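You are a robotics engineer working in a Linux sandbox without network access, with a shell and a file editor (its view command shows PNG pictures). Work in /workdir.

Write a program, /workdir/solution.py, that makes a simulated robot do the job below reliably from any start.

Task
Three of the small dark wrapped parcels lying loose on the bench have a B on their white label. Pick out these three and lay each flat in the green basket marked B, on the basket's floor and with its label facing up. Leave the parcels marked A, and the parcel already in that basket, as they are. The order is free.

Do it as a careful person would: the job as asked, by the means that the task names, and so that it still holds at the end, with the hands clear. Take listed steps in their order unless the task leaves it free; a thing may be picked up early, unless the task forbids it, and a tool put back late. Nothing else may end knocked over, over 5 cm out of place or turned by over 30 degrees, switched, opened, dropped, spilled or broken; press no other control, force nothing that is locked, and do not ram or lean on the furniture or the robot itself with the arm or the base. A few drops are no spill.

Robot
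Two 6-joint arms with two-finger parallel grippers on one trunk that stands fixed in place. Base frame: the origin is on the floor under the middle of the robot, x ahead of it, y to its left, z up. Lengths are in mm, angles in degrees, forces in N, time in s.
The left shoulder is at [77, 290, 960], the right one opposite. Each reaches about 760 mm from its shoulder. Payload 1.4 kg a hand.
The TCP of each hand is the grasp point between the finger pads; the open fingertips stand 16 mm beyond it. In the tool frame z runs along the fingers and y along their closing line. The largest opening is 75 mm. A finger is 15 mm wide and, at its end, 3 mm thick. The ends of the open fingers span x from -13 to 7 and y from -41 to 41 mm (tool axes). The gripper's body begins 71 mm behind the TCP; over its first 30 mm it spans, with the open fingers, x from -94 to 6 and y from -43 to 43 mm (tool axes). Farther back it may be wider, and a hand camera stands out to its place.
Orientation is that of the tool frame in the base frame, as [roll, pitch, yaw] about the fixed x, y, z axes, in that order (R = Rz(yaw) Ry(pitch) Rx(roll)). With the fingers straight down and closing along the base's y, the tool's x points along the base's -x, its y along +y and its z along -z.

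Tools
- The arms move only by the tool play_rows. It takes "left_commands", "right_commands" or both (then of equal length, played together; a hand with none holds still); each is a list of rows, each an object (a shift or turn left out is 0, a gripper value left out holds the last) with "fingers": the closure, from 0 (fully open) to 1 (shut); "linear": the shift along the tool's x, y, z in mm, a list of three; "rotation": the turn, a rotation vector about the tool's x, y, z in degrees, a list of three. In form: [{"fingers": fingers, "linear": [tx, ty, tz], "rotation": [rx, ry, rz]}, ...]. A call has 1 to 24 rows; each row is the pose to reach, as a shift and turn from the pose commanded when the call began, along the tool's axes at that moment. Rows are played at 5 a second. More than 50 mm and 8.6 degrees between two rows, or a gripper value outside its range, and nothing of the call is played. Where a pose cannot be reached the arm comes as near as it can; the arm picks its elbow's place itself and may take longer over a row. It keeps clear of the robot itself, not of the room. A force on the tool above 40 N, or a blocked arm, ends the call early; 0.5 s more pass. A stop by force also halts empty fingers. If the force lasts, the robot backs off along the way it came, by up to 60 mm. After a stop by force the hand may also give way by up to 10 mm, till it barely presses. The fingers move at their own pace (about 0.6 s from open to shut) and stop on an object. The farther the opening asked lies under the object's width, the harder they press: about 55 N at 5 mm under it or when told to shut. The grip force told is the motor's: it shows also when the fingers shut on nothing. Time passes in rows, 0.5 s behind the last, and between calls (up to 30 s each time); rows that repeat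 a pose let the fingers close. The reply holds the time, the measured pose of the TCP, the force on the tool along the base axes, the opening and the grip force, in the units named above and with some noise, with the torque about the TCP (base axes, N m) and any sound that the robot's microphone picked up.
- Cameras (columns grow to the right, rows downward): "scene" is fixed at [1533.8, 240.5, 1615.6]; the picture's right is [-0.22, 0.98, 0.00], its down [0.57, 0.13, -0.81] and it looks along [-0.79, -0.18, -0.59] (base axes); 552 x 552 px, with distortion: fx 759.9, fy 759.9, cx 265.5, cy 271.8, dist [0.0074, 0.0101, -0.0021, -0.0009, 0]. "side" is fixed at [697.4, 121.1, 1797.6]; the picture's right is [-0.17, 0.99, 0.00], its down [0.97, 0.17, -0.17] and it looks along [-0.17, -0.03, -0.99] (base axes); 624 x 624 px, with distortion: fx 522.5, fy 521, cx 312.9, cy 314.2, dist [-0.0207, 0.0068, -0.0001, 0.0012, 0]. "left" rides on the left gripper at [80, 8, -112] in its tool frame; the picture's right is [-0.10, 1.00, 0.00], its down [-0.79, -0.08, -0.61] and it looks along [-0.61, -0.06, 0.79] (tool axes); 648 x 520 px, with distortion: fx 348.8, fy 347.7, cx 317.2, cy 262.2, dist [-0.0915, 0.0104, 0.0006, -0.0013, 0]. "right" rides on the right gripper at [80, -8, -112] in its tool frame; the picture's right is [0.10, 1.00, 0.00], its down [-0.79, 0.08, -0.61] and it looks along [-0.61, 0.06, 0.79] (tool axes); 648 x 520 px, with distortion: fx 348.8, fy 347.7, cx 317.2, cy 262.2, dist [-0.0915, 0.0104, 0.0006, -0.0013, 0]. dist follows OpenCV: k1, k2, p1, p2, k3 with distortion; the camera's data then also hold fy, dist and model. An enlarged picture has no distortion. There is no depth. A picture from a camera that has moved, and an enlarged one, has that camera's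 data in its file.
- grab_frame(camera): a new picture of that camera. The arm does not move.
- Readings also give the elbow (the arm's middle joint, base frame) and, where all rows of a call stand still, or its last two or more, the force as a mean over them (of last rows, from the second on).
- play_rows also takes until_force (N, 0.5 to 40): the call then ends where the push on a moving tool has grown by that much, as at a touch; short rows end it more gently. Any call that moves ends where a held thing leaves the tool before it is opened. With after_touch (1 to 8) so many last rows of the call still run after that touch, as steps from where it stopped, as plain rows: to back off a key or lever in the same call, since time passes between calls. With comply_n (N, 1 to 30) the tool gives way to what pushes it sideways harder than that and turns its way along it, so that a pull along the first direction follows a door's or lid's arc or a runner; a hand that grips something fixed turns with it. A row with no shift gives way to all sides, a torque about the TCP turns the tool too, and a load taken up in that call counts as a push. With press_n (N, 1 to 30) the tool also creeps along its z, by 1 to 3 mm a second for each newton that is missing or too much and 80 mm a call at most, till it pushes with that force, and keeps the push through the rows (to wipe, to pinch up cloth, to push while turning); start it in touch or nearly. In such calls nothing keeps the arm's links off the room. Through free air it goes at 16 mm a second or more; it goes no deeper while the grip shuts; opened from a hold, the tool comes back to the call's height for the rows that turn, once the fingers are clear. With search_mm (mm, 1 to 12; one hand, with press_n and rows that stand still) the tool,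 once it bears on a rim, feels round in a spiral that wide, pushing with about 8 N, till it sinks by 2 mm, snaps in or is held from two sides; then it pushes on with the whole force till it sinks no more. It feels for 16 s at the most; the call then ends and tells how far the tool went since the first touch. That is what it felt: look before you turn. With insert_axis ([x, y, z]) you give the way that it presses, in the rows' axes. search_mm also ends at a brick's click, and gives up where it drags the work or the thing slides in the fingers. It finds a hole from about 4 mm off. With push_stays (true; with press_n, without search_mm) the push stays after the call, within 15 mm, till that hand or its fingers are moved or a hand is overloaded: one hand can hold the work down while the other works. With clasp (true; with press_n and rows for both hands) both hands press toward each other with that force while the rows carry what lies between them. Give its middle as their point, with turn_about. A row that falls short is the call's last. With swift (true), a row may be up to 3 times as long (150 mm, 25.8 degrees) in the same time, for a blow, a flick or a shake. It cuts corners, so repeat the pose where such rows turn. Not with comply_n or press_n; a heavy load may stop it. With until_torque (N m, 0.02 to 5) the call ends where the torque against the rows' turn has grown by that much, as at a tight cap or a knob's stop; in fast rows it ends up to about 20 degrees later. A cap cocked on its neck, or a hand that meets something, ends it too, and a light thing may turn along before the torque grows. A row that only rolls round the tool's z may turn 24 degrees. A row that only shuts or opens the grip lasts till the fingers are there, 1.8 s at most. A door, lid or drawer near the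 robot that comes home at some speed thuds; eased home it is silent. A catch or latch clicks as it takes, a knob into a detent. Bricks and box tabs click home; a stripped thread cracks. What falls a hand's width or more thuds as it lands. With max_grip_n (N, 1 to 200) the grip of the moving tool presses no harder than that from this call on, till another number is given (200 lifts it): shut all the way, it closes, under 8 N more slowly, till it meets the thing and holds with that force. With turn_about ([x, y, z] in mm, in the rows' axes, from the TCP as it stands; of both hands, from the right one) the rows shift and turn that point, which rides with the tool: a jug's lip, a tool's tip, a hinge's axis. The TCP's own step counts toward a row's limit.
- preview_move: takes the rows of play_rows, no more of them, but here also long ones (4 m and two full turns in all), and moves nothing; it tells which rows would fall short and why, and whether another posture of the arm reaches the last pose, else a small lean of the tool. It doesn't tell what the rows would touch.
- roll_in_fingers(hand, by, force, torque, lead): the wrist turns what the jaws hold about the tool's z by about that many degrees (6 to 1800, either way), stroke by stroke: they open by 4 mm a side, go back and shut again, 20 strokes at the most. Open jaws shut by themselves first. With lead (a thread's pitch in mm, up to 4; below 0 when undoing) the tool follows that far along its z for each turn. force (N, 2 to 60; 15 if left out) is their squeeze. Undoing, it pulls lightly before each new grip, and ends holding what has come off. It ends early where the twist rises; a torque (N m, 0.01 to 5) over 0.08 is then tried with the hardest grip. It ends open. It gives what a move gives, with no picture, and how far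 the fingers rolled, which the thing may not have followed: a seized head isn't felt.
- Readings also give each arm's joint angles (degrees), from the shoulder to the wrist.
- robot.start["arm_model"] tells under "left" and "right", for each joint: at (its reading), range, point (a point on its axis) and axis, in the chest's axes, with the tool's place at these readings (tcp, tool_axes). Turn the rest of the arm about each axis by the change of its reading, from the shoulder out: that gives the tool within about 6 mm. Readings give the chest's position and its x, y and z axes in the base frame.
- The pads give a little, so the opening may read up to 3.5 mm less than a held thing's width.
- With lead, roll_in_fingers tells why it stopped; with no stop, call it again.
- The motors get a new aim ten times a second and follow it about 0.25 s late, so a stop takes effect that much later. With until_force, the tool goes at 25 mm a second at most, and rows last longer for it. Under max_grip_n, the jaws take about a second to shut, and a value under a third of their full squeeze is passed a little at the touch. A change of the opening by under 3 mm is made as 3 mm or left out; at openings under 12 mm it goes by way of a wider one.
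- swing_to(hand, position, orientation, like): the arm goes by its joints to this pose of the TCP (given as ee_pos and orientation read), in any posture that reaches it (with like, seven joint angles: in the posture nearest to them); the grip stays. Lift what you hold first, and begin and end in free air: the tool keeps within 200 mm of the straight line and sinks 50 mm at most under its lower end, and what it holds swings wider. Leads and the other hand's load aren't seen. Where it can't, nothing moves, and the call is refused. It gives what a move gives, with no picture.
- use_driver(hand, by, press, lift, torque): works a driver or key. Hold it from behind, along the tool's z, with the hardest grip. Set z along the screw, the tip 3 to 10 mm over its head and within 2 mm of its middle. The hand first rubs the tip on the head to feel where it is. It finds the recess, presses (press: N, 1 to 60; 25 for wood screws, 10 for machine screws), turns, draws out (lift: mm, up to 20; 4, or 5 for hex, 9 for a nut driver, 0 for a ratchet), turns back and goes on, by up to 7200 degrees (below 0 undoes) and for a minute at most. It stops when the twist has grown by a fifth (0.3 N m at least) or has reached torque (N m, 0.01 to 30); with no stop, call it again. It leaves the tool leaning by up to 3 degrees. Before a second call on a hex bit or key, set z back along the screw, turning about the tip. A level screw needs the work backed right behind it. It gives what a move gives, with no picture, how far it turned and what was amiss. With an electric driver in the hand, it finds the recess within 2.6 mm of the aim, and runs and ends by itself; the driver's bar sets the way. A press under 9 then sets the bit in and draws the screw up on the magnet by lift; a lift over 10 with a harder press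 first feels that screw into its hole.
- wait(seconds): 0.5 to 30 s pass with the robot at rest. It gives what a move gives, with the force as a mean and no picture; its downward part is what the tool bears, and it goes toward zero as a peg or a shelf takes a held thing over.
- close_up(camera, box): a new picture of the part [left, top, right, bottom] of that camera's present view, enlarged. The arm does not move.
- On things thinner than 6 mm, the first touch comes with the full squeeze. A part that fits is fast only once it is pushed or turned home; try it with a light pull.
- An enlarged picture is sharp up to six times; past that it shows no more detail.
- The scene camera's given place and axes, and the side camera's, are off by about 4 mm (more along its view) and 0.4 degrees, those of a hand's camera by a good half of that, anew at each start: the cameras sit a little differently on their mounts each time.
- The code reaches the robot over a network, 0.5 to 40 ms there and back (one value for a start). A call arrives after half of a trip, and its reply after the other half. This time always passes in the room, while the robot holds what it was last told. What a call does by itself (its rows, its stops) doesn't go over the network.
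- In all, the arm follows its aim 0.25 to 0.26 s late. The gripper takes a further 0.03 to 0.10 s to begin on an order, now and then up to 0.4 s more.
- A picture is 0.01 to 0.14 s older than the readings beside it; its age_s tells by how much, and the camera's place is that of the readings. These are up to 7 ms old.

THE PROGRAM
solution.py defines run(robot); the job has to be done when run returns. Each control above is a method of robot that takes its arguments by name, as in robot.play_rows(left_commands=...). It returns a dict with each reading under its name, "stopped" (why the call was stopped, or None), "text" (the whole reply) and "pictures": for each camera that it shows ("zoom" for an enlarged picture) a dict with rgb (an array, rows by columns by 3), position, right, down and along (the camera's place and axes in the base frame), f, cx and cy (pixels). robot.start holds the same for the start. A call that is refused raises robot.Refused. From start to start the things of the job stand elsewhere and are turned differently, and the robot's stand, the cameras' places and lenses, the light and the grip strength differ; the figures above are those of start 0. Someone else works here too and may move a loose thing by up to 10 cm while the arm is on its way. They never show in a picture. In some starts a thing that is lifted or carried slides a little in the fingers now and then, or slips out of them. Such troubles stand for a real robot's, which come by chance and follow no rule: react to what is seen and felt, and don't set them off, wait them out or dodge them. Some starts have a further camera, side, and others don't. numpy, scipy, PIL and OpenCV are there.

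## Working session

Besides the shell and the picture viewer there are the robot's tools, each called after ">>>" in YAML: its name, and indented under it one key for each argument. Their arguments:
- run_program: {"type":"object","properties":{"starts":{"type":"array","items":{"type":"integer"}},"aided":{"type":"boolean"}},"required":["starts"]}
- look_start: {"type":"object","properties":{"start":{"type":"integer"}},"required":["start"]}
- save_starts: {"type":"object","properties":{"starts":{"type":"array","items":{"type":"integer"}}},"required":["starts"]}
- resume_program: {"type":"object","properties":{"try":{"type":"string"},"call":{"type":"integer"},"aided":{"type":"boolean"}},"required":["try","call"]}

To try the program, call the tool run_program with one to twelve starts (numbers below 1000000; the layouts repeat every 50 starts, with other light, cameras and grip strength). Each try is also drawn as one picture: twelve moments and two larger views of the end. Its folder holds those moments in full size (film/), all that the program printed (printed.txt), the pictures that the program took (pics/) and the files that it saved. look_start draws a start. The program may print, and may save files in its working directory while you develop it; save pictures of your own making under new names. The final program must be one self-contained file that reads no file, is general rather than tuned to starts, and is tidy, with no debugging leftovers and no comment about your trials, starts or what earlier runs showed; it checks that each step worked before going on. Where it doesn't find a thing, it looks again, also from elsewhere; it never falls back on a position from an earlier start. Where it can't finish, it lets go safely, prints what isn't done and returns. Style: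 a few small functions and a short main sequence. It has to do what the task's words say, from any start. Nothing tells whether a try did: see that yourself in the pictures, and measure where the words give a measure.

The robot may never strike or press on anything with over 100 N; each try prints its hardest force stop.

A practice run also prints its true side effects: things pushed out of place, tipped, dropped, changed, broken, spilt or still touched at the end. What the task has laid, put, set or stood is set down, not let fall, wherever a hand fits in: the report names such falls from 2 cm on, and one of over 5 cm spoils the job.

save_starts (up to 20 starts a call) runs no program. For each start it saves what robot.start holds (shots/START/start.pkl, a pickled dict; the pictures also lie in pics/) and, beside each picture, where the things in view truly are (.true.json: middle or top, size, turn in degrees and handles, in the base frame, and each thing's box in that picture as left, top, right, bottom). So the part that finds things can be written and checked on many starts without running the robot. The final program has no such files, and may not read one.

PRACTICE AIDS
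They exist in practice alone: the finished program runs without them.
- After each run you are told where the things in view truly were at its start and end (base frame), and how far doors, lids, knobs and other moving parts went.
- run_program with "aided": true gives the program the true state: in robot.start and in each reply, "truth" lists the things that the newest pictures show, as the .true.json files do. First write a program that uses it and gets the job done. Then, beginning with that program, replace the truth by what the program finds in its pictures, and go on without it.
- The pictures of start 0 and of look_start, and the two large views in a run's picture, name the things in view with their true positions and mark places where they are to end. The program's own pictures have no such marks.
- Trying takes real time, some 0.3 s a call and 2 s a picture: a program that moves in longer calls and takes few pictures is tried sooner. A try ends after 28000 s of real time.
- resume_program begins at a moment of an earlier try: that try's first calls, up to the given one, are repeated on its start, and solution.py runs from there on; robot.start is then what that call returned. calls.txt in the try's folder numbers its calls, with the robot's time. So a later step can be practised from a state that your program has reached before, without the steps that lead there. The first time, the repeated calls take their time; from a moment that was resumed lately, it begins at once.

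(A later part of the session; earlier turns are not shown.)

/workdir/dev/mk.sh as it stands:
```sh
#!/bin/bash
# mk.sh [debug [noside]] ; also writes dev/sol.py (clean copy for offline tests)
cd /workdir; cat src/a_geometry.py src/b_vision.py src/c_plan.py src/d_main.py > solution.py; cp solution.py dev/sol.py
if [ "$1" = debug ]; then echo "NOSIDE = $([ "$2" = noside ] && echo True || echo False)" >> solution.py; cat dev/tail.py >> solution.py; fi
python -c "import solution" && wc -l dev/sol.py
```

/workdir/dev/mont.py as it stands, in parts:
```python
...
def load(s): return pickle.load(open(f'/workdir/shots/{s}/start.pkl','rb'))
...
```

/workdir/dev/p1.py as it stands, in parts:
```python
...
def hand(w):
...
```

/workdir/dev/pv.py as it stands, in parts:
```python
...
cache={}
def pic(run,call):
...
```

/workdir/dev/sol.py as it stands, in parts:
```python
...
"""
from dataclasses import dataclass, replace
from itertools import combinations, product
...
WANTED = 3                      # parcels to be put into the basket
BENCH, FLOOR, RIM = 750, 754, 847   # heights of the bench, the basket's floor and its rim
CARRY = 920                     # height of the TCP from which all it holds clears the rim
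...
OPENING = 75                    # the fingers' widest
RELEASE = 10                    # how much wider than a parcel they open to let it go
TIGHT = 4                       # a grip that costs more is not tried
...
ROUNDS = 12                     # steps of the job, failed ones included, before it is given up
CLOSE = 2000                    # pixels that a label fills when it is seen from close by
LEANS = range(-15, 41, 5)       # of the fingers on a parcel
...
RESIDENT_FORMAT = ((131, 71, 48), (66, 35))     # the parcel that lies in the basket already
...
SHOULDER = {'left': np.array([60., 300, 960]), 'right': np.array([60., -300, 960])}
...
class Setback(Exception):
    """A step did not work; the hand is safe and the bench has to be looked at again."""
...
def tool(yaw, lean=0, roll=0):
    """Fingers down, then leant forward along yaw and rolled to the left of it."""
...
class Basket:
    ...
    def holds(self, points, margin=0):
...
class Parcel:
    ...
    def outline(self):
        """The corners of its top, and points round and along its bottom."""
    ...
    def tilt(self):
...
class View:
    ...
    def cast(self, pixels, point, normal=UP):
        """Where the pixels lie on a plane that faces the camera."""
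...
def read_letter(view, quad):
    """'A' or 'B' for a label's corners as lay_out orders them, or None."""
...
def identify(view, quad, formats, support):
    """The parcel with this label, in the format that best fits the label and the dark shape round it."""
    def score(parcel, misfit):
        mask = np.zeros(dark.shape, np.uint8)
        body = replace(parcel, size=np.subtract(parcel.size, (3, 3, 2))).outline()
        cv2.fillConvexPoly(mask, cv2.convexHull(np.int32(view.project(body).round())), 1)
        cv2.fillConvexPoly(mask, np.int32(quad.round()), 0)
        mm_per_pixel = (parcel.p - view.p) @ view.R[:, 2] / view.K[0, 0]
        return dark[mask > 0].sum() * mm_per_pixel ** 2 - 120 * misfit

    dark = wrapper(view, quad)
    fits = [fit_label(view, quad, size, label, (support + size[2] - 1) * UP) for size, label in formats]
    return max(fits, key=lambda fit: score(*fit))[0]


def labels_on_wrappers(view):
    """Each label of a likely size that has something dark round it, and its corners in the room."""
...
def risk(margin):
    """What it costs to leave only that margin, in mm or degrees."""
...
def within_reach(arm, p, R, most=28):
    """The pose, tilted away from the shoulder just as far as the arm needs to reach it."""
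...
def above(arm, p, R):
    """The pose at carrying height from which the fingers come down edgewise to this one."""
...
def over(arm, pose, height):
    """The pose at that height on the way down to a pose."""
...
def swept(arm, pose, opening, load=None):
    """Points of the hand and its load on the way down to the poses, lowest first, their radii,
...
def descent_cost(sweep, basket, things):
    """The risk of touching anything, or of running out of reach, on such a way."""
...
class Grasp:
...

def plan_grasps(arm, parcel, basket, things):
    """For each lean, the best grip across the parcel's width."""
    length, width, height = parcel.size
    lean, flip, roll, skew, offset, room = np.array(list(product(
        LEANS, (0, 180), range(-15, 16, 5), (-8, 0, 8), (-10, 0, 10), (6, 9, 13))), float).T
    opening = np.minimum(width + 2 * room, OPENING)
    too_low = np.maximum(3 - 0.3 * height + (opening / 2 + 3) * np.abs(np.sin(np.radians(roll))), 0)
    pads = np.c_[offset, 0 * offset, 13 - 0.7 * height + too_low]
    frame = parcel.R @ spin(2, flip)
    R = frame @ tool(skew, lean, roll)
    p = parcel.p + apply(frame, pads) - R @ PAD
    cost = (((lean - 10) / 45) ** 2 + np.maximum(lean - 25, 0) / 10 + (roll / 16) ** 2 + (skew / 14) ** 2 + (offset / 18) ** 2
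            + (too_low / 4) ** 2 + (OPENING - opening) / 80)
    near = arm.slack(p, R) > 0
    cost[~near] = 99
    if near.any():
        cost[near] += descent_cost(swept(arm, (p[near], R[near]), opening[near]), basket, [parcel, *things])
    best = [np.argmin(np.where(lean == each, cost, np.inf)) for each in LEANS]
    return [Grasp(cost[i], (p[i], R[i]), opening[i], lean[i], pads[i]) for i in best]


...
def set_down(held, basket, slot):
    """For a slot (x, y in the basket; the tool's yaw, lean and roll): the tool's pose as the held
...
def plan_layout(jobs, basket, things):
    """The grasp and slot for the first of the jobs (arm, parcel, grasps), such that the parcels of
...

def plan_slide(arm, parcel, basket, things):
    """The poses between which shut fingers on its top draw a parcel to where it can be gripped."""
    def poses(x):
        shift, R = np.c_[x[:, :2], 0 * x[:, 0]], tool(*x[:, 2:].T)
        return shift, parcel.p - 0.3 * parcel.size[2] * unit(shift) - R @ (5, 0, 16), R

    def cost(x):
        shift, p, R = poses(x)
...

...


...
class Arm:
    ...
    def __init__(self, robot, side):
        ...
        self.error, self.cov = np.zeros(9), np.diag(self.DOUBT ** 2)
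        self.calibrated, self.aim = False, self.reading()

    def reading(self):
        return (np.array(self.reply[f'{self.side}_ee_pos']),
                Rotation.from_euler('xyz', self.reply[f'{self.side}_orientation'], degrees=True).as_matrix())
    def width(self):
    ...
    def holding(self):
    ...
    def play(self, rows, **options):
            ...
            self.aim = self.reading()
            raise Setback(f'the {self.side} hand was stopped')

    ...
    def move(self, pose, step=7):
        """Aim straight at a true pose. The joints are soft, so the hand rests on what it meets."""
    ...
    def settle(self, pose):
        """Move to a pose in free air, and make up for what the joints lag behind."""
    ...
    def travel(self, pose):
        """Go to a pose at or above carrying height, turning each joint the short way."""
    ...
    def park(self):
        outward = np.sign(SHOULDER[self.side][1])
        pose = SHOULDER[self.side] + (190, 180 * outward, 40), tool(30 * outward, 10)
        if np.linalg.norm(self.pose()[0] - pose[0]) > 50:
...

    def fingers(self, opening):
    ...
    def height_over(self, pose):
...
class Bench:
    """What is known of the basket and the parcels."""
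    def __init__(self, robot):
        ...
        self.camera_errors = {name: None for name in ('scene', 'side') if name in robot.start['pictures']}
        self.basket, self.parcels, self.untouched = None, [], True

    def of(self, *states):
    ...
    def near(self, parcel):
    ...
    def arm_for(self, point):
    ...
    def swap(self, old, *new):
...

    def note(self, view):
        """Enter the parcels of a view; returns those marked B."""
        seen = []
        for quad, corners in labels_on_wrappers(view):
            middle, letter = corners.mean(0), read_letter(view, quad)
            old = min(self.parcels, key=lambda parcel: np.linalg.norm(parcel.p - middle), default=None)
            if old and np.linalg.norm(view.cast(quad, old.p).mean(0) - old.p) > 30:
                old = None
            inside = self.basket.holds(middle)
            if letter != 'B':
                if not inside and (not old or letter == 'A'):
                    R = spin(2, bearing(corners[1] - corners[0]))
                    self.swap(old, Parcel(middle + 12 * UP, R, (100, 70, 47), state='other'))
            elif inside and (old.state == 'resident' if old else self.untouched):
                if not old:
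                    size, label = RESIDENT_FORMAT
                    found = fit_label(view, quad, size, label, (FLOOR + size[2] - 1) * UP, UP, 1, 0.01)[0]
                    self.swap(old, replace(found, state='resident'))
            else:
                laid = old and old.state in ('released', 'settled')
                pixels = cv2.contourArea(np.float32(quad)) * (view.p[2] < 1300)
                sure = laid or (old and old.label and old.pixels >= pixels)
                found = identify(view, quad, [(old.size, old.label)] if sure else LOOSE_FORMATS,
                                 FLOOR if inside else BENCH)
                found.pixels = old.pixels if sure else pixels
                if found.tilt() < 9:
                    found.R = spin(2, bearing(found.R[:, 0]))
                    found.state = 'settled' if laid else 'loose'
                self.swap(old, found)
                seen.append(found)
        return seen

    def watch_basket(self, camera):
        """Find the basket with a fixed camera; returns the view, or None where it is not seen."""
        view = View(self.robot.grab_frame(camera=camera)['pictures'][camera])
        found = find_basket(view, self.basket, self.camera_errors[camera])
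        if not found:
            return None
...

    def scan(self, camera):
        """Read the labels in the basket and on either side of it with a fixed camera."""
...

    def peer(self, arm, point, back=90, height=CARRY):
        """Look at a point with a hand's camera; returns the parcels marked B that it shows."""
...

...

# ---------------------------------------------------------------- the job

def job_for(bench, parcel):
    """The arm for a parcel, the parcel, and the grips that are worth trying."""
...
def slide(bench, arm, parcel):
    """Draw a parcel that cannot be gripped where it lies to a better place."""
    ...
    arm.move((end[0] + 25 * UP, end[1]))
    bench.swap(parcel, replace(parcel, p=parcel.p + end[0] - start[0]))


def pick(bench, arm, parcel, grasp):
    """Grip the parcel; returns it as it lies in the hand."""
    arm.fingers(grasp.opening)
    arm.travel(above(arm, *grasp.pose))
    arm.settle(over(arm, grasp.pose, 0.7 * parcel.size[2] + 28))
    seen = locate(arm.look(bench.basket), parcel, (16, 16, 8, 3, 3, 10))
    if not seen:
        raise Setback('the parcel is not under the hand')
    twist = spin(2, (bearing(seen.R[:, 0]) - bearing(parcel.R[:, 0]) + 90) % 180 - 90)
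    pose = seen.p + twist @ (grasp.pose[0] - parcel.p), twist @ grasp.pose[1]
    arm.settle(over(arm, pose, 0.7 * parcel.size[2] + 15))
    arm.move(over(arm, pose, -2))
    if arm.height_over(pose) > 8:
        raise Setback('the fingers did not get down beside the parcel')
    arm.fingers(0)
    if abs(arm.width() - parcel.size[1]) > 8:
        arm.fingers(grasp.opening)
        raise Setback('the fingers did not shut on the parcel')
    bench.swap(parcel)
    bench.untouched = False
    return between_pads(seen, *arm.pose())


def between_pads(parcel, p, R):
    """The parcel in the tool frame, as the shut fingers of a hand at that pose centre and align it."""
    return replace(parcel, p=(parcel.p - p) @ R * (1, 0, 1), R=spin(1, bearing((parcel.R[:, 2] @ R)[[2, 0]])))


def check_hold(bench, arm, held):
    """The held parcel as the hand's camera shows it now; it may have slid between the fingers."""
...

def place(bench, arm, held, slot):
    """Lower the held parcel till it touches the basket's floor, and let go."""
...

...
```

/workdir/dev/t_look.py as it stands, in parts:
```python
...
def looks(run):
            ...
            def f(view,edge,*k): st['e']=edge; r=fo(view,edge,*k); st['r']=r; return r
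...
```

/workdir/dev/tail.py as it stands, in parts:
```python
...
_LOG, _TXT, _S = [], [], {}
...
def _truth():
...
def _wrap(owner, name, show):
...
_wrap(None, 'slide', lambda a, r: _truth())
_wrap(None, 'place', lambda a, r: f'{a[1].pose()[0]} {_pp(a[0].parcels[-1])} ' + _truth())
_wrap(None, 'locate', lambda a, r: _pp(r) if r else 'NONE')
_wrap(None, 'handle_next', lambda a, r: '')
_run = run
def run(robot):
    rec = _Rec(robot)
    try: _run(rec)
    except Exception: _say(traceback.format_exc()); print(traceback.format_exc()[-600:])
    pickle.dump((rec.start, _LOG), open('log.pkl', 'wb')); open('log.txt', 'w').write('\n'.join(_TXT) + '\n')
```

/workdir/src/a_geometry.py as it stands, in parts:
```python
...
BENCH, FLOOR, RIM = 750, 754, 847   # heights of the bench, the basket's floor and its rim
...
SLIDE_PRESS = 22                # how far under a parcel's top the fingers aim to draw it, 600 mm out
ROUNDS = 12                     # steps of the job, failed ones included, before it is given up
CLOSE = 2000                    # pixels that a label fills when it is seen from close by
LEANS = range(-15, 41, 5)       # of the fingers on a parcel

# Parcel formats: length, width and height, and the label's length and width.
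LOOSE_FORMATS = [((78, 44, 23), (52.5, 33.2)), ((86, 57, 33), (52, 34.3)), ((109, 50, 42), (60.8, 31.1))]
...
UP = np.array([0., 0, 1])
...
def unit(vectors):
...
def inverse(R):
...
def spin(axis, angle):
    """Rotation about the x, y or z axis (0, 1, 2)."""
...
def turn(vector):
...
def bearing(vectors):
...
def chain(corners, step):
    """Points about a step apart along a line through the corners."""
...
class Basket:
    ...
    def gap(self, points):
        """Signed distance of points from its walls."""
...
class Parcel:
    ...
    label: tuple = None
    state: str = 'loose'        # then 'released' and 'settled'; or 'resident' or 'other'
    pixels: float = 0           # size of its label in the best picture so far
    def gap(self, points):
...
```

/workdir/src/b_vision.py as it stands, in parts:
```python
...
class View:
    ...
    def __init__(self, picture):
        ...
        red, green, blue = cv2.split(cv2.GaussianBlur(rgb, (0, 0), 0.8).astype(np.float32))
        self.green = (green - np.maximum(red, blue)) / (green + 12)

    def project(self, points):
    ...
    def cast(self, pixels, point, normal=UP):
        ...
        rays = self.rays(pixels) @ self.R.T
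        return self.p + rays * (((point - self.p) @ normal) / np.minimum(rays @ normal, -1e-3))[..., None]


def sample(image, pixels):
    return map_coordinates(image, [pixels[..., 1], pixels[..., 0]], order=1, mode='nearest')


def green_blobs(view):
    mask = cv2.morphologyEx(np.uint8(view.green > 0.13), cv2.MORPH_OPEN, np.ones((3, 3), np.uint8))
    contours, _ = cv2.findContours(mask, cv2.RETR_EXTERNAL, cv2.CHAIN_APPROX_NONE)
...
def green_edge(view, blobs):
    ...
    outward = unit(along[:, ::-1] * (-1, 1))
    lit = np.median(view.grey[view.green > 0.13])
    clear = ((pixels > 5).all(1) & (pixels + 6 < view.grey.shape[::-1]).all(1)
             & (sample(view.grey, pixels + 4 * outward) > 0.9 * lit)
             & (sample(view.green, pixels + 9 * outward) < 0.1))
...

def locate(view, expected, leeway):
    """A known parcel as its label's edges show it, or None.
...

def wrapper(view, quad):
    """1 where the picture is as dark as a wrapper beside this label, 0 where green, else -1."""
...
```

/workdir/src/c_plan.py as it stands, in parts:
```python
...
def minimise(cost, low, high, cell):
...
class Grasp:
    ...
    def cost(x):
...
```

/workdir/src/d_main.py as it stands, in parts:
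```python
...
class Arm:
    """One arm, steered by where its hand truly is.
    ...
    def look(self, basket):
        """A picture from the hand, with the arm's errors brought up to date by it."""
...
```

View /workdir/dev/v1.png

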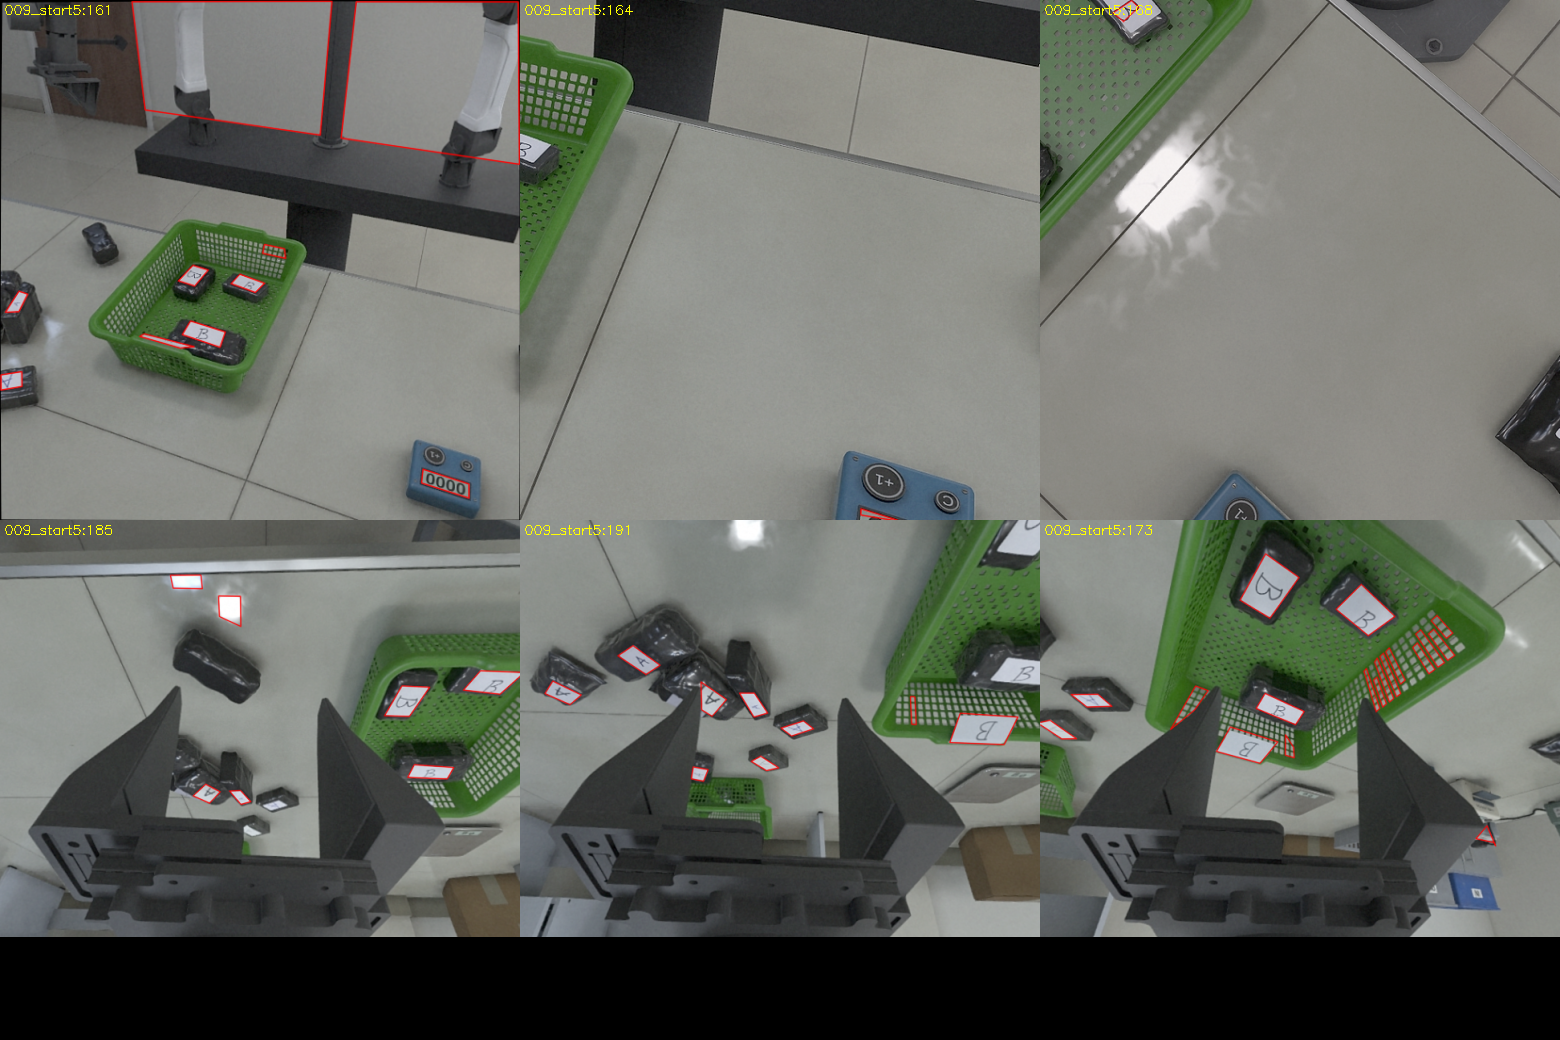

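```bash
cd /workdir && cp -r src src_v2 && python - <<'EOF'
import re
def sub(path, old, new, n=1):
    s = open(path).read(); assert s.count(old) >= 1, (path, old); open(path, 'w').write(s.replace(old, new, n))
A, B, C, D = ('src/a_geometry.py', 'src/b_vision.py', 'src/c_plan.py', 'src/d_main.py')

# ---- geometry
sub(A, "ROUNDS = 12  ", "ROUNDS = 24  ")
sub(A, "LEANS = range(-15, 41, 5)       # of the fingers on a parcel\n",
 "LEANS = range(-15, 41, 5)       # of the fingers on a parcel\n"
 "FLIP = (48, -65)                # their leans as they take and let go a parcel to topple it end over end\n"
 "TIP = 50                        # their roll that lets a parcel fall off its side\n")
sub(A, "    state: str = 'loose'        # then 'released' and 'settled'; or 'resident' or 'other'",
       "    state: str = 'loose'        # then 'released' and 'settled'; or 'tumbled', 'resident' or 'other'")

# ---- vision
sub(B, "        self.green = (green - np.maximum(red, blue)) / (green + 12)\n",
 "        self.green = (green - np.maximum(red, blue)) / (green + 12)\n"
 "        self.brightness = np.log(cv2.GaussianBlur(self.grey, (0, 0), 0.7) + 5)\n")
sub(B, '''[..., None]


def sample(''', '''[..., None]

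    def contrast(self, light, dark):
        """From -1 to 1, how clearly the first points look lighter than the second."""
        light, dark = (sample(self.brightness, self.project(points)) for points in (light, dark))
        return np.tanh((light - dark) / 0.6)


def sample(''')
sub(B, '''    lit = np.median(view.grey[view.green > 0.13])
    clear = ((pixels > 5).all(1) & (pixels + 6 < view.grey.shape[::-1]).all(1)
''', '''    hull = cv2.convexHull(np.float32(pixels))
    depth = np.array([cv2.pointPolygonTest(hull, pixel, True) for pixel in pixels])
    lit = np.median(view.grey[view.green > 0.13])
    clear = ((pixels > 5).all(1) & (pixels + 6 < view.grey.shape[::-1]).all(1) & (depth < 15)
''')
s = open(B).read()
a, b = s.index('def locate('), s.index('def wrapper(')
s = s[:a] + '''def rings(parcel, size, margins):
    """Points along rectangles on a parcel's top, each by a margin wider all round than the size."""
    square = chain([(-1, -1, 0), (1, -1, 0), (1, 1, 0), (-1, 1, 0), (-1, -1, 0)], 0.22)[:-1]
    points = np.array([square * (size[0] / 2 + margin, size[1] / 2 + margin, 0) for margin in margins])
    return parcel.p[:, None, None] + points @ inverse(parcel.R)[:, None]


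def locate(view, expected, leeway):
    """A known parcel as its label's edges show it, or None.

    The leeway is how far it may be from the expected pose, along and about its own axes.
    """
    def parcel(x):
        return replace(expected, p=expected.p + x[..., :3] @ expected.R.T, R=expected.R @ turn(x[..., 3:]))

    def contrast(x):
        paper, around = np.split(rings(parcel(x), expected.label, (-0.7, -2, -4, 0.7, 2, 4)), 2, 1)
        return view.contrast(paper, around).mean((1, 2))

    leeway = np.array(leeway, float)
    x = minimise(lambda x: 0.03 * np.sum((x / leeway) ** 2, 1) - contrast(x), -leeway, leeway, (5, 5))
    grazing = unit(view.p - expected.p) @ expected.R[:, 2] < 0.33
    return None if grazing or contrast(x[None])[0] < 0.45 else parcel(x)


def find_body(view, lost, things):
    """The parcel as it lies near where it was lost with no label on top, by its dark outline; or None."""
    def parcel(x, height):
        middle = lost.p * (1, 1, 0) + x * (1, 1, 0) + (BENCH + height) * UP
        return replace(lost, p=middle, R=spin(2, x[..., 2]), state='tumbled')

    def contrast(x, size):
        body = parcel(x, size[2])
        top, around = np.split(rings(body, size, (-4, -9, -16, 3, 7, 12)), 2, 1)
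        facing = np.sum((around - top) * (view.p - around), -1, keepdims=True) > 0
        sides = view.contrast(around - facing * size[2] * UP, top).mean(1).reshape(len(x), 4, -1).mean(2)
        taken = np.any([thing.gap(body.p) < 0 for thing in things], 0)
        return (sides.mean(1) + sides.min(1)) / 2 - taken

    fits, reach = [], np.array([130, 130, 90])
    for size in np.array(lost.size)[[(0, 1, 2), (0, 2, 1)],]:
        x = minimise(lambda x: -contrast(x, size), -reach, reach, (20, 20, 45))
        fits.append((contrast(x[None], size)[0], x))
    score, x = max(fits, key=lambda fit: fit[0])
    return parcel(x, lost.size[2]) if score > 0.7 else None


''' + s[b:]
open(B, 'w').write(s)
EOF
dev/mk.sh debug
cat > dev/t_body.py <<'EOF'
# t_body.py run:call:size:x:y ... silhouettes in logged hand pictures
import sys,re,time; sys.path.insert(0,'/workdir/dev')
import numpy as np,cv2,sol as S
from pv import pic,cache
from t_look import looks
def view_of(run,c):
    for cc,side,prev,err,a,B in looks(run):
        if cc==c: break
    p=pic(run,c)
    class R:
        start=[r for n,k,r in cache[run][:c-1] if n=='play_rows'][-1]
        def grab_frame(camera): return {'pictures':{camera:p}}
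    arm=S.Arm(R,side); arm.error=err; arm.cov=np.eye(9)*.5
    return arm.look(S.Basket(np.r_[B,0],np.eye(3))),p
if __name__=='__main__':
  mm=S.minimise
  def m(cost,*a):
      x=mm(cost,*a); print('   ',x,'%.2f'%-cost(x[None])[0]); return x
  S.minimise=m
  for a in sys.argv[1:]:
    run,c,sz,x,y=a.split(':'); v,p=view_of(run,int(c)); size,label=S.LOOSE_FORMATS[int(sz)]
    t=time.time(); print(a); f=S.find_body(v,S.Parcel(np.array([float(x),float(y),800]),np.eye(3),size,label),[])
    print(f and (f.p,S.bearing(f.R[:,0])),'%.1fs'%(time.time()-t))
EOF
OMP_NUM_THREADS=1 python dev/t_body.py 009_start5:185:2:490:-367 009_start5:191:2:490:-367 009_start5:191:2:650:-367 009_start5:148:2:490:-367 009_start5:185:0:600:-300 009_start5:185:1:600:-300 009_start5:110:1:640:170 009_start5:173:1:480:-130
```

```text
1061 dev/sol.py
009_start5:185:2:490:-367
    [-79.9  -4.3  44.7] 0.92
    [-84.3  -4.7  43.3] 0.90
(array([ 410.1, -371.3,  792. ]), np.float64(44.68233813438582)) 0.6s
009_start5:191:2:490:-367
    [102.9 -93.8   0.3] 0.57
    [130.  -14.9 -19.8] 0.66
None 0.6s
009_start5:191:2:650:-367
    [-17.2 -16.6 -20.1] 0.69
    [-23.1 -12.2 -15.6] 0.73
(array([ 626.9, -379.2,  792. ]), np.float64(-15.632809521121498)) 0.5s
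009_start5:148:2:490:-367
    [-39.8   4.4  68.8] 0.58
    [130.  -15.6  -5.5] 0.75
(array([ 620. , -382.6,  792. ]), np.float64(-5.451300645686865)) 0.6s
009_start5:185:0:600:-300
    [ 44.6 -84.1 -14.4] 0.66
    [119.8  31.8  14.8] 0.87
(array([ 719.8, -268.2,  773. ]), np.float64(14.754348429662315)) 0.5s
009_start5:185:1:600:-300
    [ 59.2 -74.6 -26.5] 0.70
    [88.7 28.2 23.2] 0.81
(array([ 688.7, -271.8,  783. ]), np.float64(23.169417671119877)) 0.5s
009_start5:110:1:640:170
    [ 41.1 130.   24.5] 0.46
    [-29.4  27.2  -4.1] 0.60
None 0.6s
009_start5:173:1:480:-130
    [103.3 104.1 -80.5] 0.74
    [73.7 88.4 87. ] 0.77
(array([553.7, -41.6, 783. ]), np.float64(87.03727625799799)) 0.6s
```

```bash
cd /workdir && python - <<'EOF'
import pickle
S,L=pickle.load(open('runs/009_start5/log.pkl','rb'))
for c in (159,161,185,191):
    print(c,[(t['centre'],t['yaw'],t['tilt']) for t in L[c-1][2].get('truth',[]) if t['name'].startswith('11 by 5')])
EOF
cat >> dev/t_body.py <<'EOF'
    im=(255*(cv2.undistort(p['rgb'],v.K,np.array(p['dist'],float))/255.)**.7).astype(np.uint8)[...,::-1].copy()
    for x,sz3 in zip(X[-2:],np.array(size)[[(0,1,2),(0,2,1)],]):
        P=S.Parcel(np.array([float(a.split(':')[3])+x[0],float(y)+x[1],750+sz3[2]]),S.spin(2,x[2]),sz3)
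        cv2.polylines(im,[cv2.convexHull(np.int32(v.project(P.outline())))],True,(0,0,255) if sz3[1]>sz3[2] else (255,255,0),1)
    cv2.putText(im,a,(4,14),0,.5,(0,255,255)); ims.append(cv2.resize(im,(486,390),interpolation=cv2.INTER_AREA))
  while len(ims)%3: ims.append(0*ims[0])
  cv2.imwrite('/workdir/dev/v1.png',np.vstack([np.hstack(ims[i:i+3]) for i in range(0,len(ims),3)]))
EOF
sed -i 's/^  mm=S.minimise/  mm=S.minimise; X=[]; ims=[]/; s/      x=mm(cost,\*a);/      x=mm(cost,*a); X.append(x);/' dev/t_body.py
OMP_NUM_THREADS=1 python dev/t_body.py 009_start5:185:2:490:-367 009_start5:191:2:650:-367 009_start5:148:2:490:-367 009_start5:185:0:600:-300 009_start5:185:1:600:-300 009_start5:173:1:480:-130 >/dev/null
```

```text
159 [([427.0, -370.0, 770.0], 50.0, 169)]
161 [([427.0, -370.0, 770.0], 50.0, 169)]
185 [([427.0, -370.0, 770.0], 50.0, 169)]
191 [([427.0, -370.0, 770.0], 50.0, 169)]
```

View /workdir/dev/v1.png

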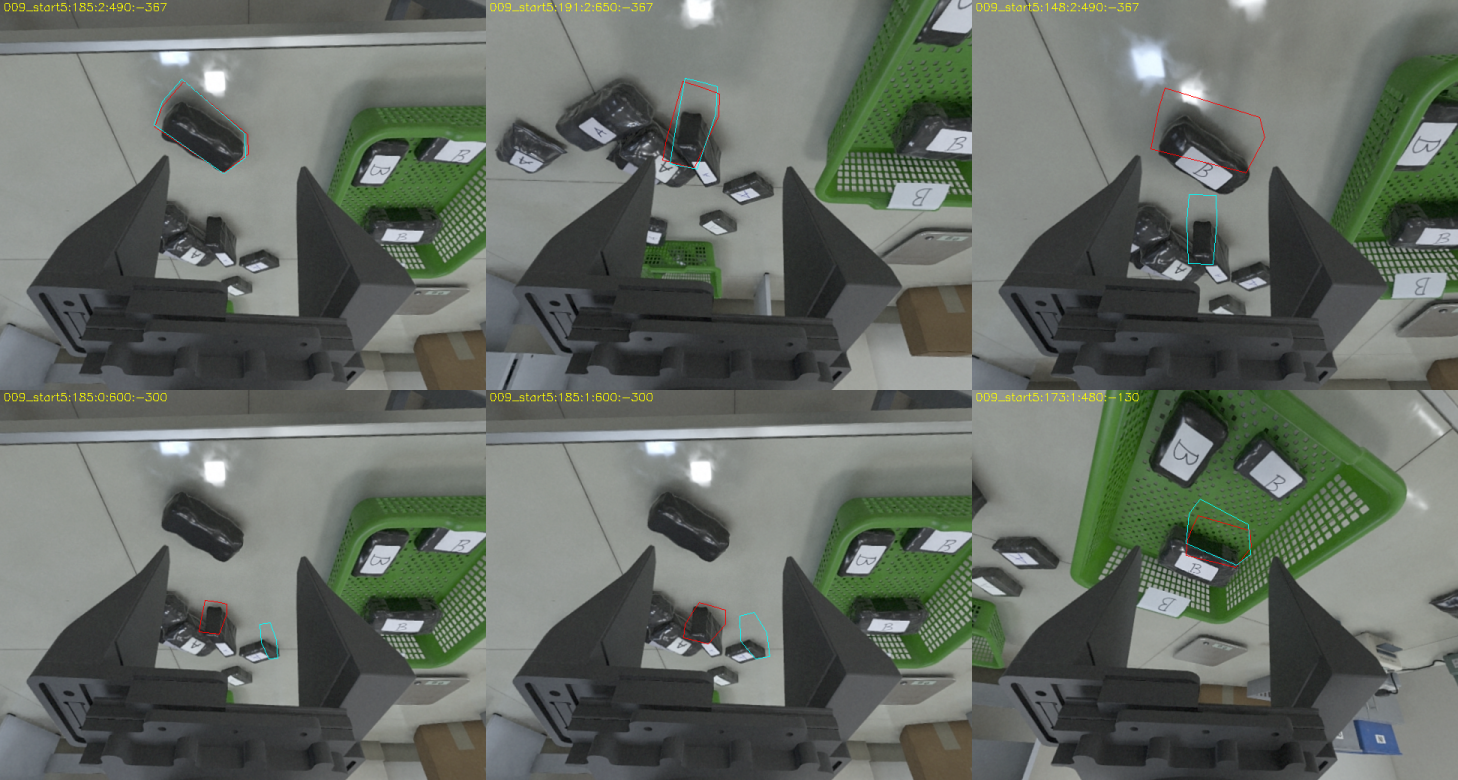

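```bash
cd /workdir && python - <<'EOF'
B='src/b_vision.py'
s=open(B).read()
a,b=s.index("    def contrast(x, size):"),s.index("    fits, reach = [],")
s=s[:a]+'''    def contrast(x, size):
        body = parcel(x, size[2] - 3)
        top, around = np.split(rings(body, size, (-5, -10, -16, 0, 4, 9)), 2, 1)
        down = (size[2] - 8) * UP * (np.sum((around - top) * (view.p - around), -1, keepdims=True) > 0)
        both = view.contrast(around - down, top) + view.contrast(around - down, top - down)
        sides = both.mean(1).reshape(len(x), 4, -1).mean(2) / 2
        taken = np.any([thing.gap(body.p - 20 * UP) < 0 for thing in things], 0)
        return (sides.mean(1) + sides.min(1)) / 2 - (taken | (unit(view.p - body.p)[:, 2] < 0.6))

'''+s[b:]
open(B,'w').write(s)
EOF
dev/mk.sh debug; OMP_NUM_THREADS=1 python dev/t_body.py 009_start5:185:2:490:-367 009_start5:191:2:650:-367 009_start5:148:2:490:-367 009_start5:185:0:600:-300 009_start5:191:0:650:-367 009_start5:173:1:480:-130 009_start5:176:0:480:-30  009_start5:110:1:640:170
```

```text
1062 dev/sol.py
009_start5:185:2:490:-367
    [-76.6  -7.1  49.4] 0.85
    [-80.1  -6.1  49.4] 0.81
(array([ 413.4, -374.1,  792. ]), np.float64(49.4288006953596)) 0.9s
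009_start5:191:2:650:-367
    [ 13.7 -19.9 -11. ] 0.61
    [  4.7 -16.  -13.1] 0.65
None 0.9s
009_start5:148:2:490:-367
    [-37.7   2.6  72.4] 0.53
    [-38.1   1.8  69.4] 0.54
None 1.0s
009_start5:185:0:600:-300
    [-60.9  81.9   0.1] 0.39
    [-74.3  71.1   0.3] 0.41
None 0.9s
009_start5:191:0:650:-367
    [-18.8 -12.6 -20.7] 0.54
    [-25.9 -82.  -56.3] 0.59
None 0.9s
009_start5:173:1:480:-130
    [112.7 108.4  90. ] 0.60
    [ 91.8  91.1 -78.3] 0.56
None 0.9s
009_start5:176:0:480:-30
    [126.  -20.3 -32.1] 0.69
    [111.1  22.  -77.8] 0.66
None 0.8s
009_start5:110:1:640:170
    [-37.4   6.9 -69.6] 0.41
    [-45.    9.1 -57. ] 0.49
None 0.9s
```

```bash
cd /workdir && python - <<'EOF'
def sub(path, old, new, n=1):
    s = open(path).read(); assert s.count(old) >= 1, (path, old); open(path, 'w').write(s.replace(old, new, n))
A, B, C, D = ('src/a_geometry.py', 'src/b_vision.py', 'src/c_plan.py', 'src/d_main.py')

sub(B, '''    """The parcel with this label, in the format that best fits the label and the dark shape round it."""''',
 '''    """The parcel with this label, in the format that best fits the label and the dark shape round it.

    Returns None if the label does not face up.
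    """''')
sub(B, '''    return max(fits, key=lambda fit: score(*fit))[0]
''', '''    parcel, misfit = max(fits, key=lambda fit: score(*fit))
    return parcel if misfit < 12 and parcel.tilt() < 45 else None
''')

sub(C, '''def plan_grasps(arm, parcel, basket, things):
    """For each lean, the best grip across the parcel's width."""''',
'''def plan_grasps(arm, parcel, basket, things, leans=LEANS, short=0):
    """For each lean, the best grip across the parcel's width, about so far short of its middle."""''')
sub(C, "        LEANS, (0, 180),", "        leans, (0, 180),")
sub(C, "np.c_[offset, 0 * offset,", "np.c_[offset - short, 0 * offset,")
sub(C, '''    cost = (((lean - 10) / 45) ** 2 + np.maximum(lean - 25, 0) / 10 + (roll / 16) ** 2 + (skew / 14) ** 2 + (offset / 18) ** 2
            + (too_low / 4) ** 2 + (OPENING - opening) / 80)''',
'''    cost = (((lean - 10) / 45) ** 2 + np.maximum(lean - 25, 0) / 10 + (roll / 16) ** 2 + (skew / 14) ** 2
            + (offset / 18) ** 2 + (too_low / 4) ** 2 + (OPENING - opening) / 80)''')
sub(C, "for each in LEANS]", "for each in leans]")
sub(C, '''def plan_slide(''', '''def plan_spot(arm, held, attitude, basket, things):
    """A slot on the free bench beside the basket, for a tool with the given lean and roll."""
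    def slots(x):
        return np.c_[x, np.tile(attitude, (len(x), 1))]

    def cost(x):
        pose, flat, _ = set_down(held, basket, slots(x))
        room = np.min([thing.gap(flat.outline()).min(1) for thing in [basket, *things]], 0)
        return descent_cost(swept(arm, pose, OPENING, held.outline()), basket, things) + risk(room / 5)

    low, high = np.sort(np.array([(-120, 220, -130), (-50, 380, 130)]) * (1, arm.outward, 1), 0)
    return slots(minimise(cost, low, high, (30, 30, 45))[None])[0]


def plan_slide(''')

# ---- arm
sub(D, '''        self.calibrated, self.aim = False, self.reading()
''', '''        self.calibrated, self.aim = False, self.reading()
        self.outward = np.sign(SHOULDER[side][1])
        self.origin = None      # the pose at which it took what it carries
''')
sub(D, '''        outward = np.sign(SHOULDER[self.side][1])
        pose = SHOULDER[self.side] + (190, 180 * outward, 40), tool(30 * outward, 10)''',
'''        pose = SHOULDER[self.side] + (190, 180 * self.outward, 40), tool(30 * self.outward, 10)''')
sub(D, '''            raise Setback(f'the {self.side} hand was stopped')''',
'''            lost = self.origin and not self.holding()
            raise Setback('the parcel slipped out' if lost else f'the {self.side} hand was stopped')''')

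# ---- bench
sub(D, '''        self.basket, self.parcels, self.untouched = None, [], True
''', '''        self.basket, self.parcels = None, []
        self.handled = None     # the parcel that was last in a hand, where it left it
''')
s = open(D).read()
a, b = s.index("    def note(self, view):"), s.index("    def watch_basket(")
s = s[:a] + '''    def note(self, view):
        """Enter the parcels of a view; returns those marked B that are to be moved, or have been."""
        seen = []
        for quad, corners in labels_on_wrappers(view):
            middle, letter = corners.mean(0), read_letter(view, quad)
            old = next((parcel for parcel in self.parcels
                        if np.linalg.norm(view.cast(quad, parcel.p).mean(0) - parcel.p) < 30), None)
            inside = self.basket.holds(middle)
            if letter != 'B':
                if not inside and (letter == 'A' or not (old or self.handled)):
                    R = spin(2, bearing(corners[1] - corners[0]))
                    self.swap(old, Parcel(middle + 12 * UP, R, (100, 70, 47), state='other'))
            elif inside and not (old or self.handled):
                size, label = RESIDENT_FORMAT
                found = fit_label(view, quad, size, label, (FLOOR + size[2] - 1) * UP, UP, 1, 0.01)[0]
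                self.parcels.append(replace(found, state='resident'))
            elif not old or old.state != 'resident':
                seen += self.note_wanted(view, quad, old, inside)
        return seen

    def note_wanted(self, view, quad, old, inside):
        """Enter the parcel with this label in the place of the old entry; returns it in a list."""
        laid = old and old.state in ('released', 'settled')
        pixels = cv2.contourArea(np.float32(quad)) * (view.p[2] < 1300)
        sure = laid or (old and old.label and old.pixels >= pixels)
        found = identify(view, quad, [(old.size, old.label)] if sure else LOOSE_FORMATS,
                         FLOOR if inside else BENCH)
        if not found:
            return []
        found.pixels = old.pixels if sure else pixels
        if found.tilt() < 9:
            found.R = spin(2, bearing(found.R[:, 0]))
            found.state = 'settled' if laid else 'loose'
        self.swap(old, found)
        return [found]

''' + s[b:]
a, b = s.index("    def peer(self"), s.index("# ---------------------------------------------------------------- the job")
s = s[:a] + '''    def peer(self, arm, point, back, height=CARRY + 40):
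        """A view of a point from a hand that stands so far back from it."""
        for other in self.arms:
            if other is not arm:
                other.park()
        radial = unit((point - SHOULDER[arm.side]) * (1, 1, 0))
        p = (point - back * radial) * (1, 1, 0) + height * UP
        arm.travel(within_reach(arm, p, tool(bearing(radial)), most=52))
        if arm.width() < 45:
            arm.fingers(OPENING)
        return arm.look(self.basket)

    def ready_arm(self, point):
        """The arm that serves a point, with its errors measured."""
        arm = self.arm_for(point)
        for back in (210, 160, 260):
            if not arm.calibrated:
                self.peer(arm, self.basket.p, back)
        if not arm.calibrated:
            raise Setback(f'the {arm.side} hand does not see the basket')
        return arm

    def inspect(self, parcel):
        """The parcel as a hand sees it from close by; it is forgotten if it is no longer there."""
        arm = self.ready_arm(parcel.p)
        for back in (90, 140):
            for seen in self.note(self.peer(arm, parcel.p, back, CARRY)):
                if np.linalg.norm(seen.p - parcel.p) < 35:
                    return seen
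        self.parcels = [other for other in self.parcels if np.linalg.norm(other.p - parcel.p) > 20]
        raise Setback('a parcel is not where it was')

    def all_seen(self):
        return len(self.of('loose', 'settled')) >= WANTED and self.of('resident') and not self.of('released')

    def survey(self):
        """Look for all parcels marked B: with the fixed cameras, then if need be with the hands."""
        for camera in self.camera_errors:
            if not self.all_seen():
                for arm in self.arms:
                    arm.park()
                self.scan(camera)
        if not self.basket:
            raise Setback('the basket is not to be seen')
        for offset in ((0, 1), (0, -1), (-90, 1), (-90, -1), (-100, 270), (-100, -270), (80, 270), (80, -270)):
            if not self.all_seen():
                point = self.basket.p + (*offset, 0)
                self.note(self.peer(self.ready_arm(point), point, 120))
        self.parcels = self.of('resident', 'settled', 'loose', 'other')
        for parcel in self.of('loose'):
            if parcel.pixels < CLOSE and parcel in self.parcels:
                self.inspect(parcel).pixels += CLOSE

    def find_tumbled(self):
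        """The parcel that was last in a hand, if it is missing and lies with no label on top."""
        if self.all_seen() or not self.handled:
            return None
        arm = self.ready_arm(self.handled.p)
        for back in (70, 140, 0):
            found = find_body(self.peer(arm, self.handled.p, back), self.handled, self.parcels)
            if found:
                return find_body(self.peer(arm, found.p, 30, CARRY), found, self.parcels) or found
        return None


''' + s[b:]

a, b = s.index("def pick("), s.index("def between_pads(")
s = s[:a] + '''def pick(bench, arm, parcel, grasp):
    """Grip the parcel; returns it as it lies in the hand."""
    arm.fingers(grasp.opening)
    arm.travel(above(arm, *grasp.pose))
    arm.settle(over(arm, grasp.pose, 0.7 * parcel.size[2] + 28))
    view = arm.look(bench.basket)
    seen = parcel if parcel.state == 'tumbled' else locate(view, parcel, (16, 16, 8, 3, 3, 10))
    if not seen:
        raise Setback('the parcel is not under the hand')
    twist = spin(2, (bearing(seen.R[:, 0]) - bearing(parcel.R[:, 0]) + 90) % 180 - 90)
    pose = seen.p + twist @ (grasp.pose[0] - parcel.p), twist @ grasp.pose[1]
    arm.settle(over(arm, pose, 0.7 * parcel.size[2] + 15))
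    arm.move(over(arm, pose, -2))
    if arm.height_over(pose) > 8:
        raise Setback('the fingers did not get down beside the parcel')
    arm.fingers(0)
    if not parcel.size[2] - 8 < arm.width() < parcel.size[1] + 8:
        arm.fingers(grasp.opening)
        raise Setback('the fingers did not shut on the parcel')
    bench.swap(parcel)
    bench.handled, arm.origin = parcel, pose
    return between_pads(seen, *arm.pose())


''' + s[b:]
a = s.index("def place(")
s = s[:a] + '''def let_go(bench, arm):
    arm.fingers(arm.width() + RELEASE)
    bench.handled, arm.origin = replace(bench.handled, p=arm.pose()[0]), None


def place(bench, arm, held, slot):
    """Lower the held parcel till it touches down at the slot, and let go; returns it as it then lies."""
    def still_held():
        if not arm.holding():
            raise Setback('the parcel slipped out')

    for _ in range(3):
        arm.travel(above(arm, *set_down(held, bench.basket, slot)[0]))
        still_held()
        held = check_hold(bench, arm, held)
        pose, flat, _ = set_down(held, bench.basket, slot)
        for height in (110, 55):
            arm.settle(over(arm, pose, height))
        arm.move(over(arm, pose, -10))
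        still_held()
        if arm.height_over(pose) < 10:
            let_go(bench, arm)
            return flat
    raise Setback('the parcel does not get all the way down')


def put_back(bench):
    """After a setback, set down what a hand still holds where it was taken from."""
    for arm in bench.arms:
        if arm.origin and arm.holding():
            arm.travel(above(arm, *arm.origin))
            arm.move(over(arm, arm.origin, -10))
        if arm.origin:
            let_go(bench, arm)


def turn_over(bench, parcel):
    """Let a parcel that lies on its label or its side topple onto another face, at a free spot.

    One that cannot be gripped for that where it lies is only taken there.
    """
    arm, things = bench.arm_for(parcel.p), bench.near(parcel)
    grasp, = plan_grasps(arm, parcel, bench.basket, things, FLIP[:1], parcel.size[0] / 2 - 20)
    if grasp.cost > 2 * TIGHT:
        grasp = min(plan_grasps(arm, parcel, bench.basket, things), key=lambda grasp: grasp.cost)
    if grasp.cost > 2 * TIGHT:
        return slide(bench, arm, parcel)
    held = pick(bench, arm, parcel, grasp)
    on_side = arm.width() < np.mean(parcel.size[1:])
    attitude = (grasp.lean, TIP) if on_side else (FLIP[1] if grasp.lean == FLIP[0] else grasp.lean, 0)
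    slot = plan_spot(arm, held, attitude, bench.basket, bench.parcels)
    p, R = above(arm, *set_down(held, bench.basket, slot)[0])
    arm.travel((p + 60 * UP, R))
    place(bench, arm, held, slot)


def handle_next(bench):
    """Take one loose parcel a step on: into the basket or, first, to where it can be gripped."""
    jobs = [job_for(bench, parcel) for parcel in bench.of('loose')]
    jobs.sort(key=lambda job: (not bench.basket.holds(job[1].p), not job[2], -job[1].size[0]))
    arm, parcel, grasps = job_for(bench, bench.inspect(jobs[0][1]))
    if grasps:
        later = [(a, p, g or [Grasp(0, None, OPENING, 20, (13 - 0.7 * p.size[2]) * UP)]) for a, p, g in jobs[1:]]
        grasp, slot, _ = plan_layout([(arm, parcel, grasps), *later], bench.basket, bench.of('resident', 'settled'))
        held = pick(bench, arm, parcel, grasp)
        bench.parcels.append(place(bench, arm, held, slot))
    elif bench.basket.holds(parcel.p) and parcel.tilt() < 9:
        parcel.state = 'settled'
    else:
        slide(bench, arm, parcel)


def step(bench):
    """Look round and do what is next; returns whether there was anything to do."""
    put_back(bench)
    bench.survey()
    if tumbled := bench.find_tumbled():
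        turn_over(bench, tumbled)
    elif bench.of('loose'):
        handle_next(bench)
    else:
        return False
    return True


def run(robot):
    bench = Bench(robot)
    for _ in range(ROUNDS):
        try:
            if not step(bench):
                break
        except (Setback, robot.Refused) as setback:
            print(f'Trying again: {setback}.')
    with suppress(Setback, robot.Refused):
        put_back(bench)
        for arm in bench.arms:
            arm.park()
    missing = WANTED - len(bench.of('settled'))
    if missing > 0:
        print(f'Not done: {missing} of the parcels marked B not seen flat and label up in the basket.')
    else:
        print('All parcels marked B lie flat and label up in the basket.')
'''
s = s.replace("    bench.swap(parcel, replace(parcel, p=parcel.p + end[0] - start[0]))", "    parcel.p = parcel.p + end[0] - start[0]")
open(D, 'w').write(s)
sub(A, "from dataclasses import", "from contextlib import suppress\nfrom dataclasses import")

T='dev/tail.py'
sub(T, "_wrap(None, 'place', lambda a, r: f'{a[1].pose()[0]} {_pp(a[0].parcels[-1])} ' + _truth())", "_wrap(None, 'place', lambda a, r: f'{a[1].pose()[0]} {_pp(r)} ' + _truth())\n_wrap(None, 'find_body', lambda a, r: _pp(r) if r else 'NONE')\n_wrap(None, 'plan_spot', lambda a, r: f'{r}')\n_wrap(None, 'turn_over', lambda a, r: _truth())")
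sub(T, "_run = run\n", '''_fl = fit_label
def fit_label(*a):
    r = _fl(*a); r[0].misfit = r[1]; return r
_pp0 = _pp
def _pp(p): return _pp0(p)[:-1] + (f' m{p.misfit:.1f}>' if hasattr(p, 'misfit') else '>')
try: exec(HOOK)
except NameError: pass
_run = run
''')
EOF
cat > dev/mk.sh <<'EOF'
#!/bin/bash
# mk.sh [debug [noside|side [hookfile]]] ; also writes dev/sol.py (clean copy for offline tests)
cd /workdir; cat src/a_geometry.py src/b_vision.py src/c_plan.py src/d_main.py > solution.py; cp solution.py dev/sol.py
if [ "$1" = debug ]; then echo "NOSIDE = $([ "$2" = noside ] && echo True || echo False)" >> solution.py
 if [ -n "$3" ]; then (echo "HOOK = r'''"; cat $3; echo "'''") >> solution.py; fi
 cat dev/tail.py >> solution.py; fi
python -c "import solution" && wc -l dev/sol.py
EOF
cat > dev/hook_flip.py <<'EOF'
# test harness: the first parcel handled is turned over on purpose, and the program ends once it is label up again
_hn = handle_next
def handle_next(bench):
    if _S.get('hooked'):
        if bench.all_seen(): raise KeyboardInterrupt
        return _hn(bench)
    ps = sorted(bench.of('loose'), key=lambda p: p.size)
    k = int(bench.robot.start['right_ee_pos'][1] * 10) % 3
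    for parcel in ps[k:] + ps[:k]:
        arm = bench.arm_for(parcel.p)
        if plan_grasps(arm, parcel, bench.basket, bench.near(parcel), FLIP[:1], parcel.size[0] / 2 - 20)[0].cost < 8:
            parcel = bench.inspect(parcel); parcel.state = 'tumbled'; _S['hooked'] = 1
            return turn_over(bench, parcel)
    raise KeyboardInterrupt
EOF
sed -i 's/    except Exception: _say(traceback/    except KeyboardInterrupt: pass\n    except Exception: _say(traceback/' dev/tail.py
dev/mk.sh debug side dev/hook_flip.py
```

```text
1144 dev/sol.py
```

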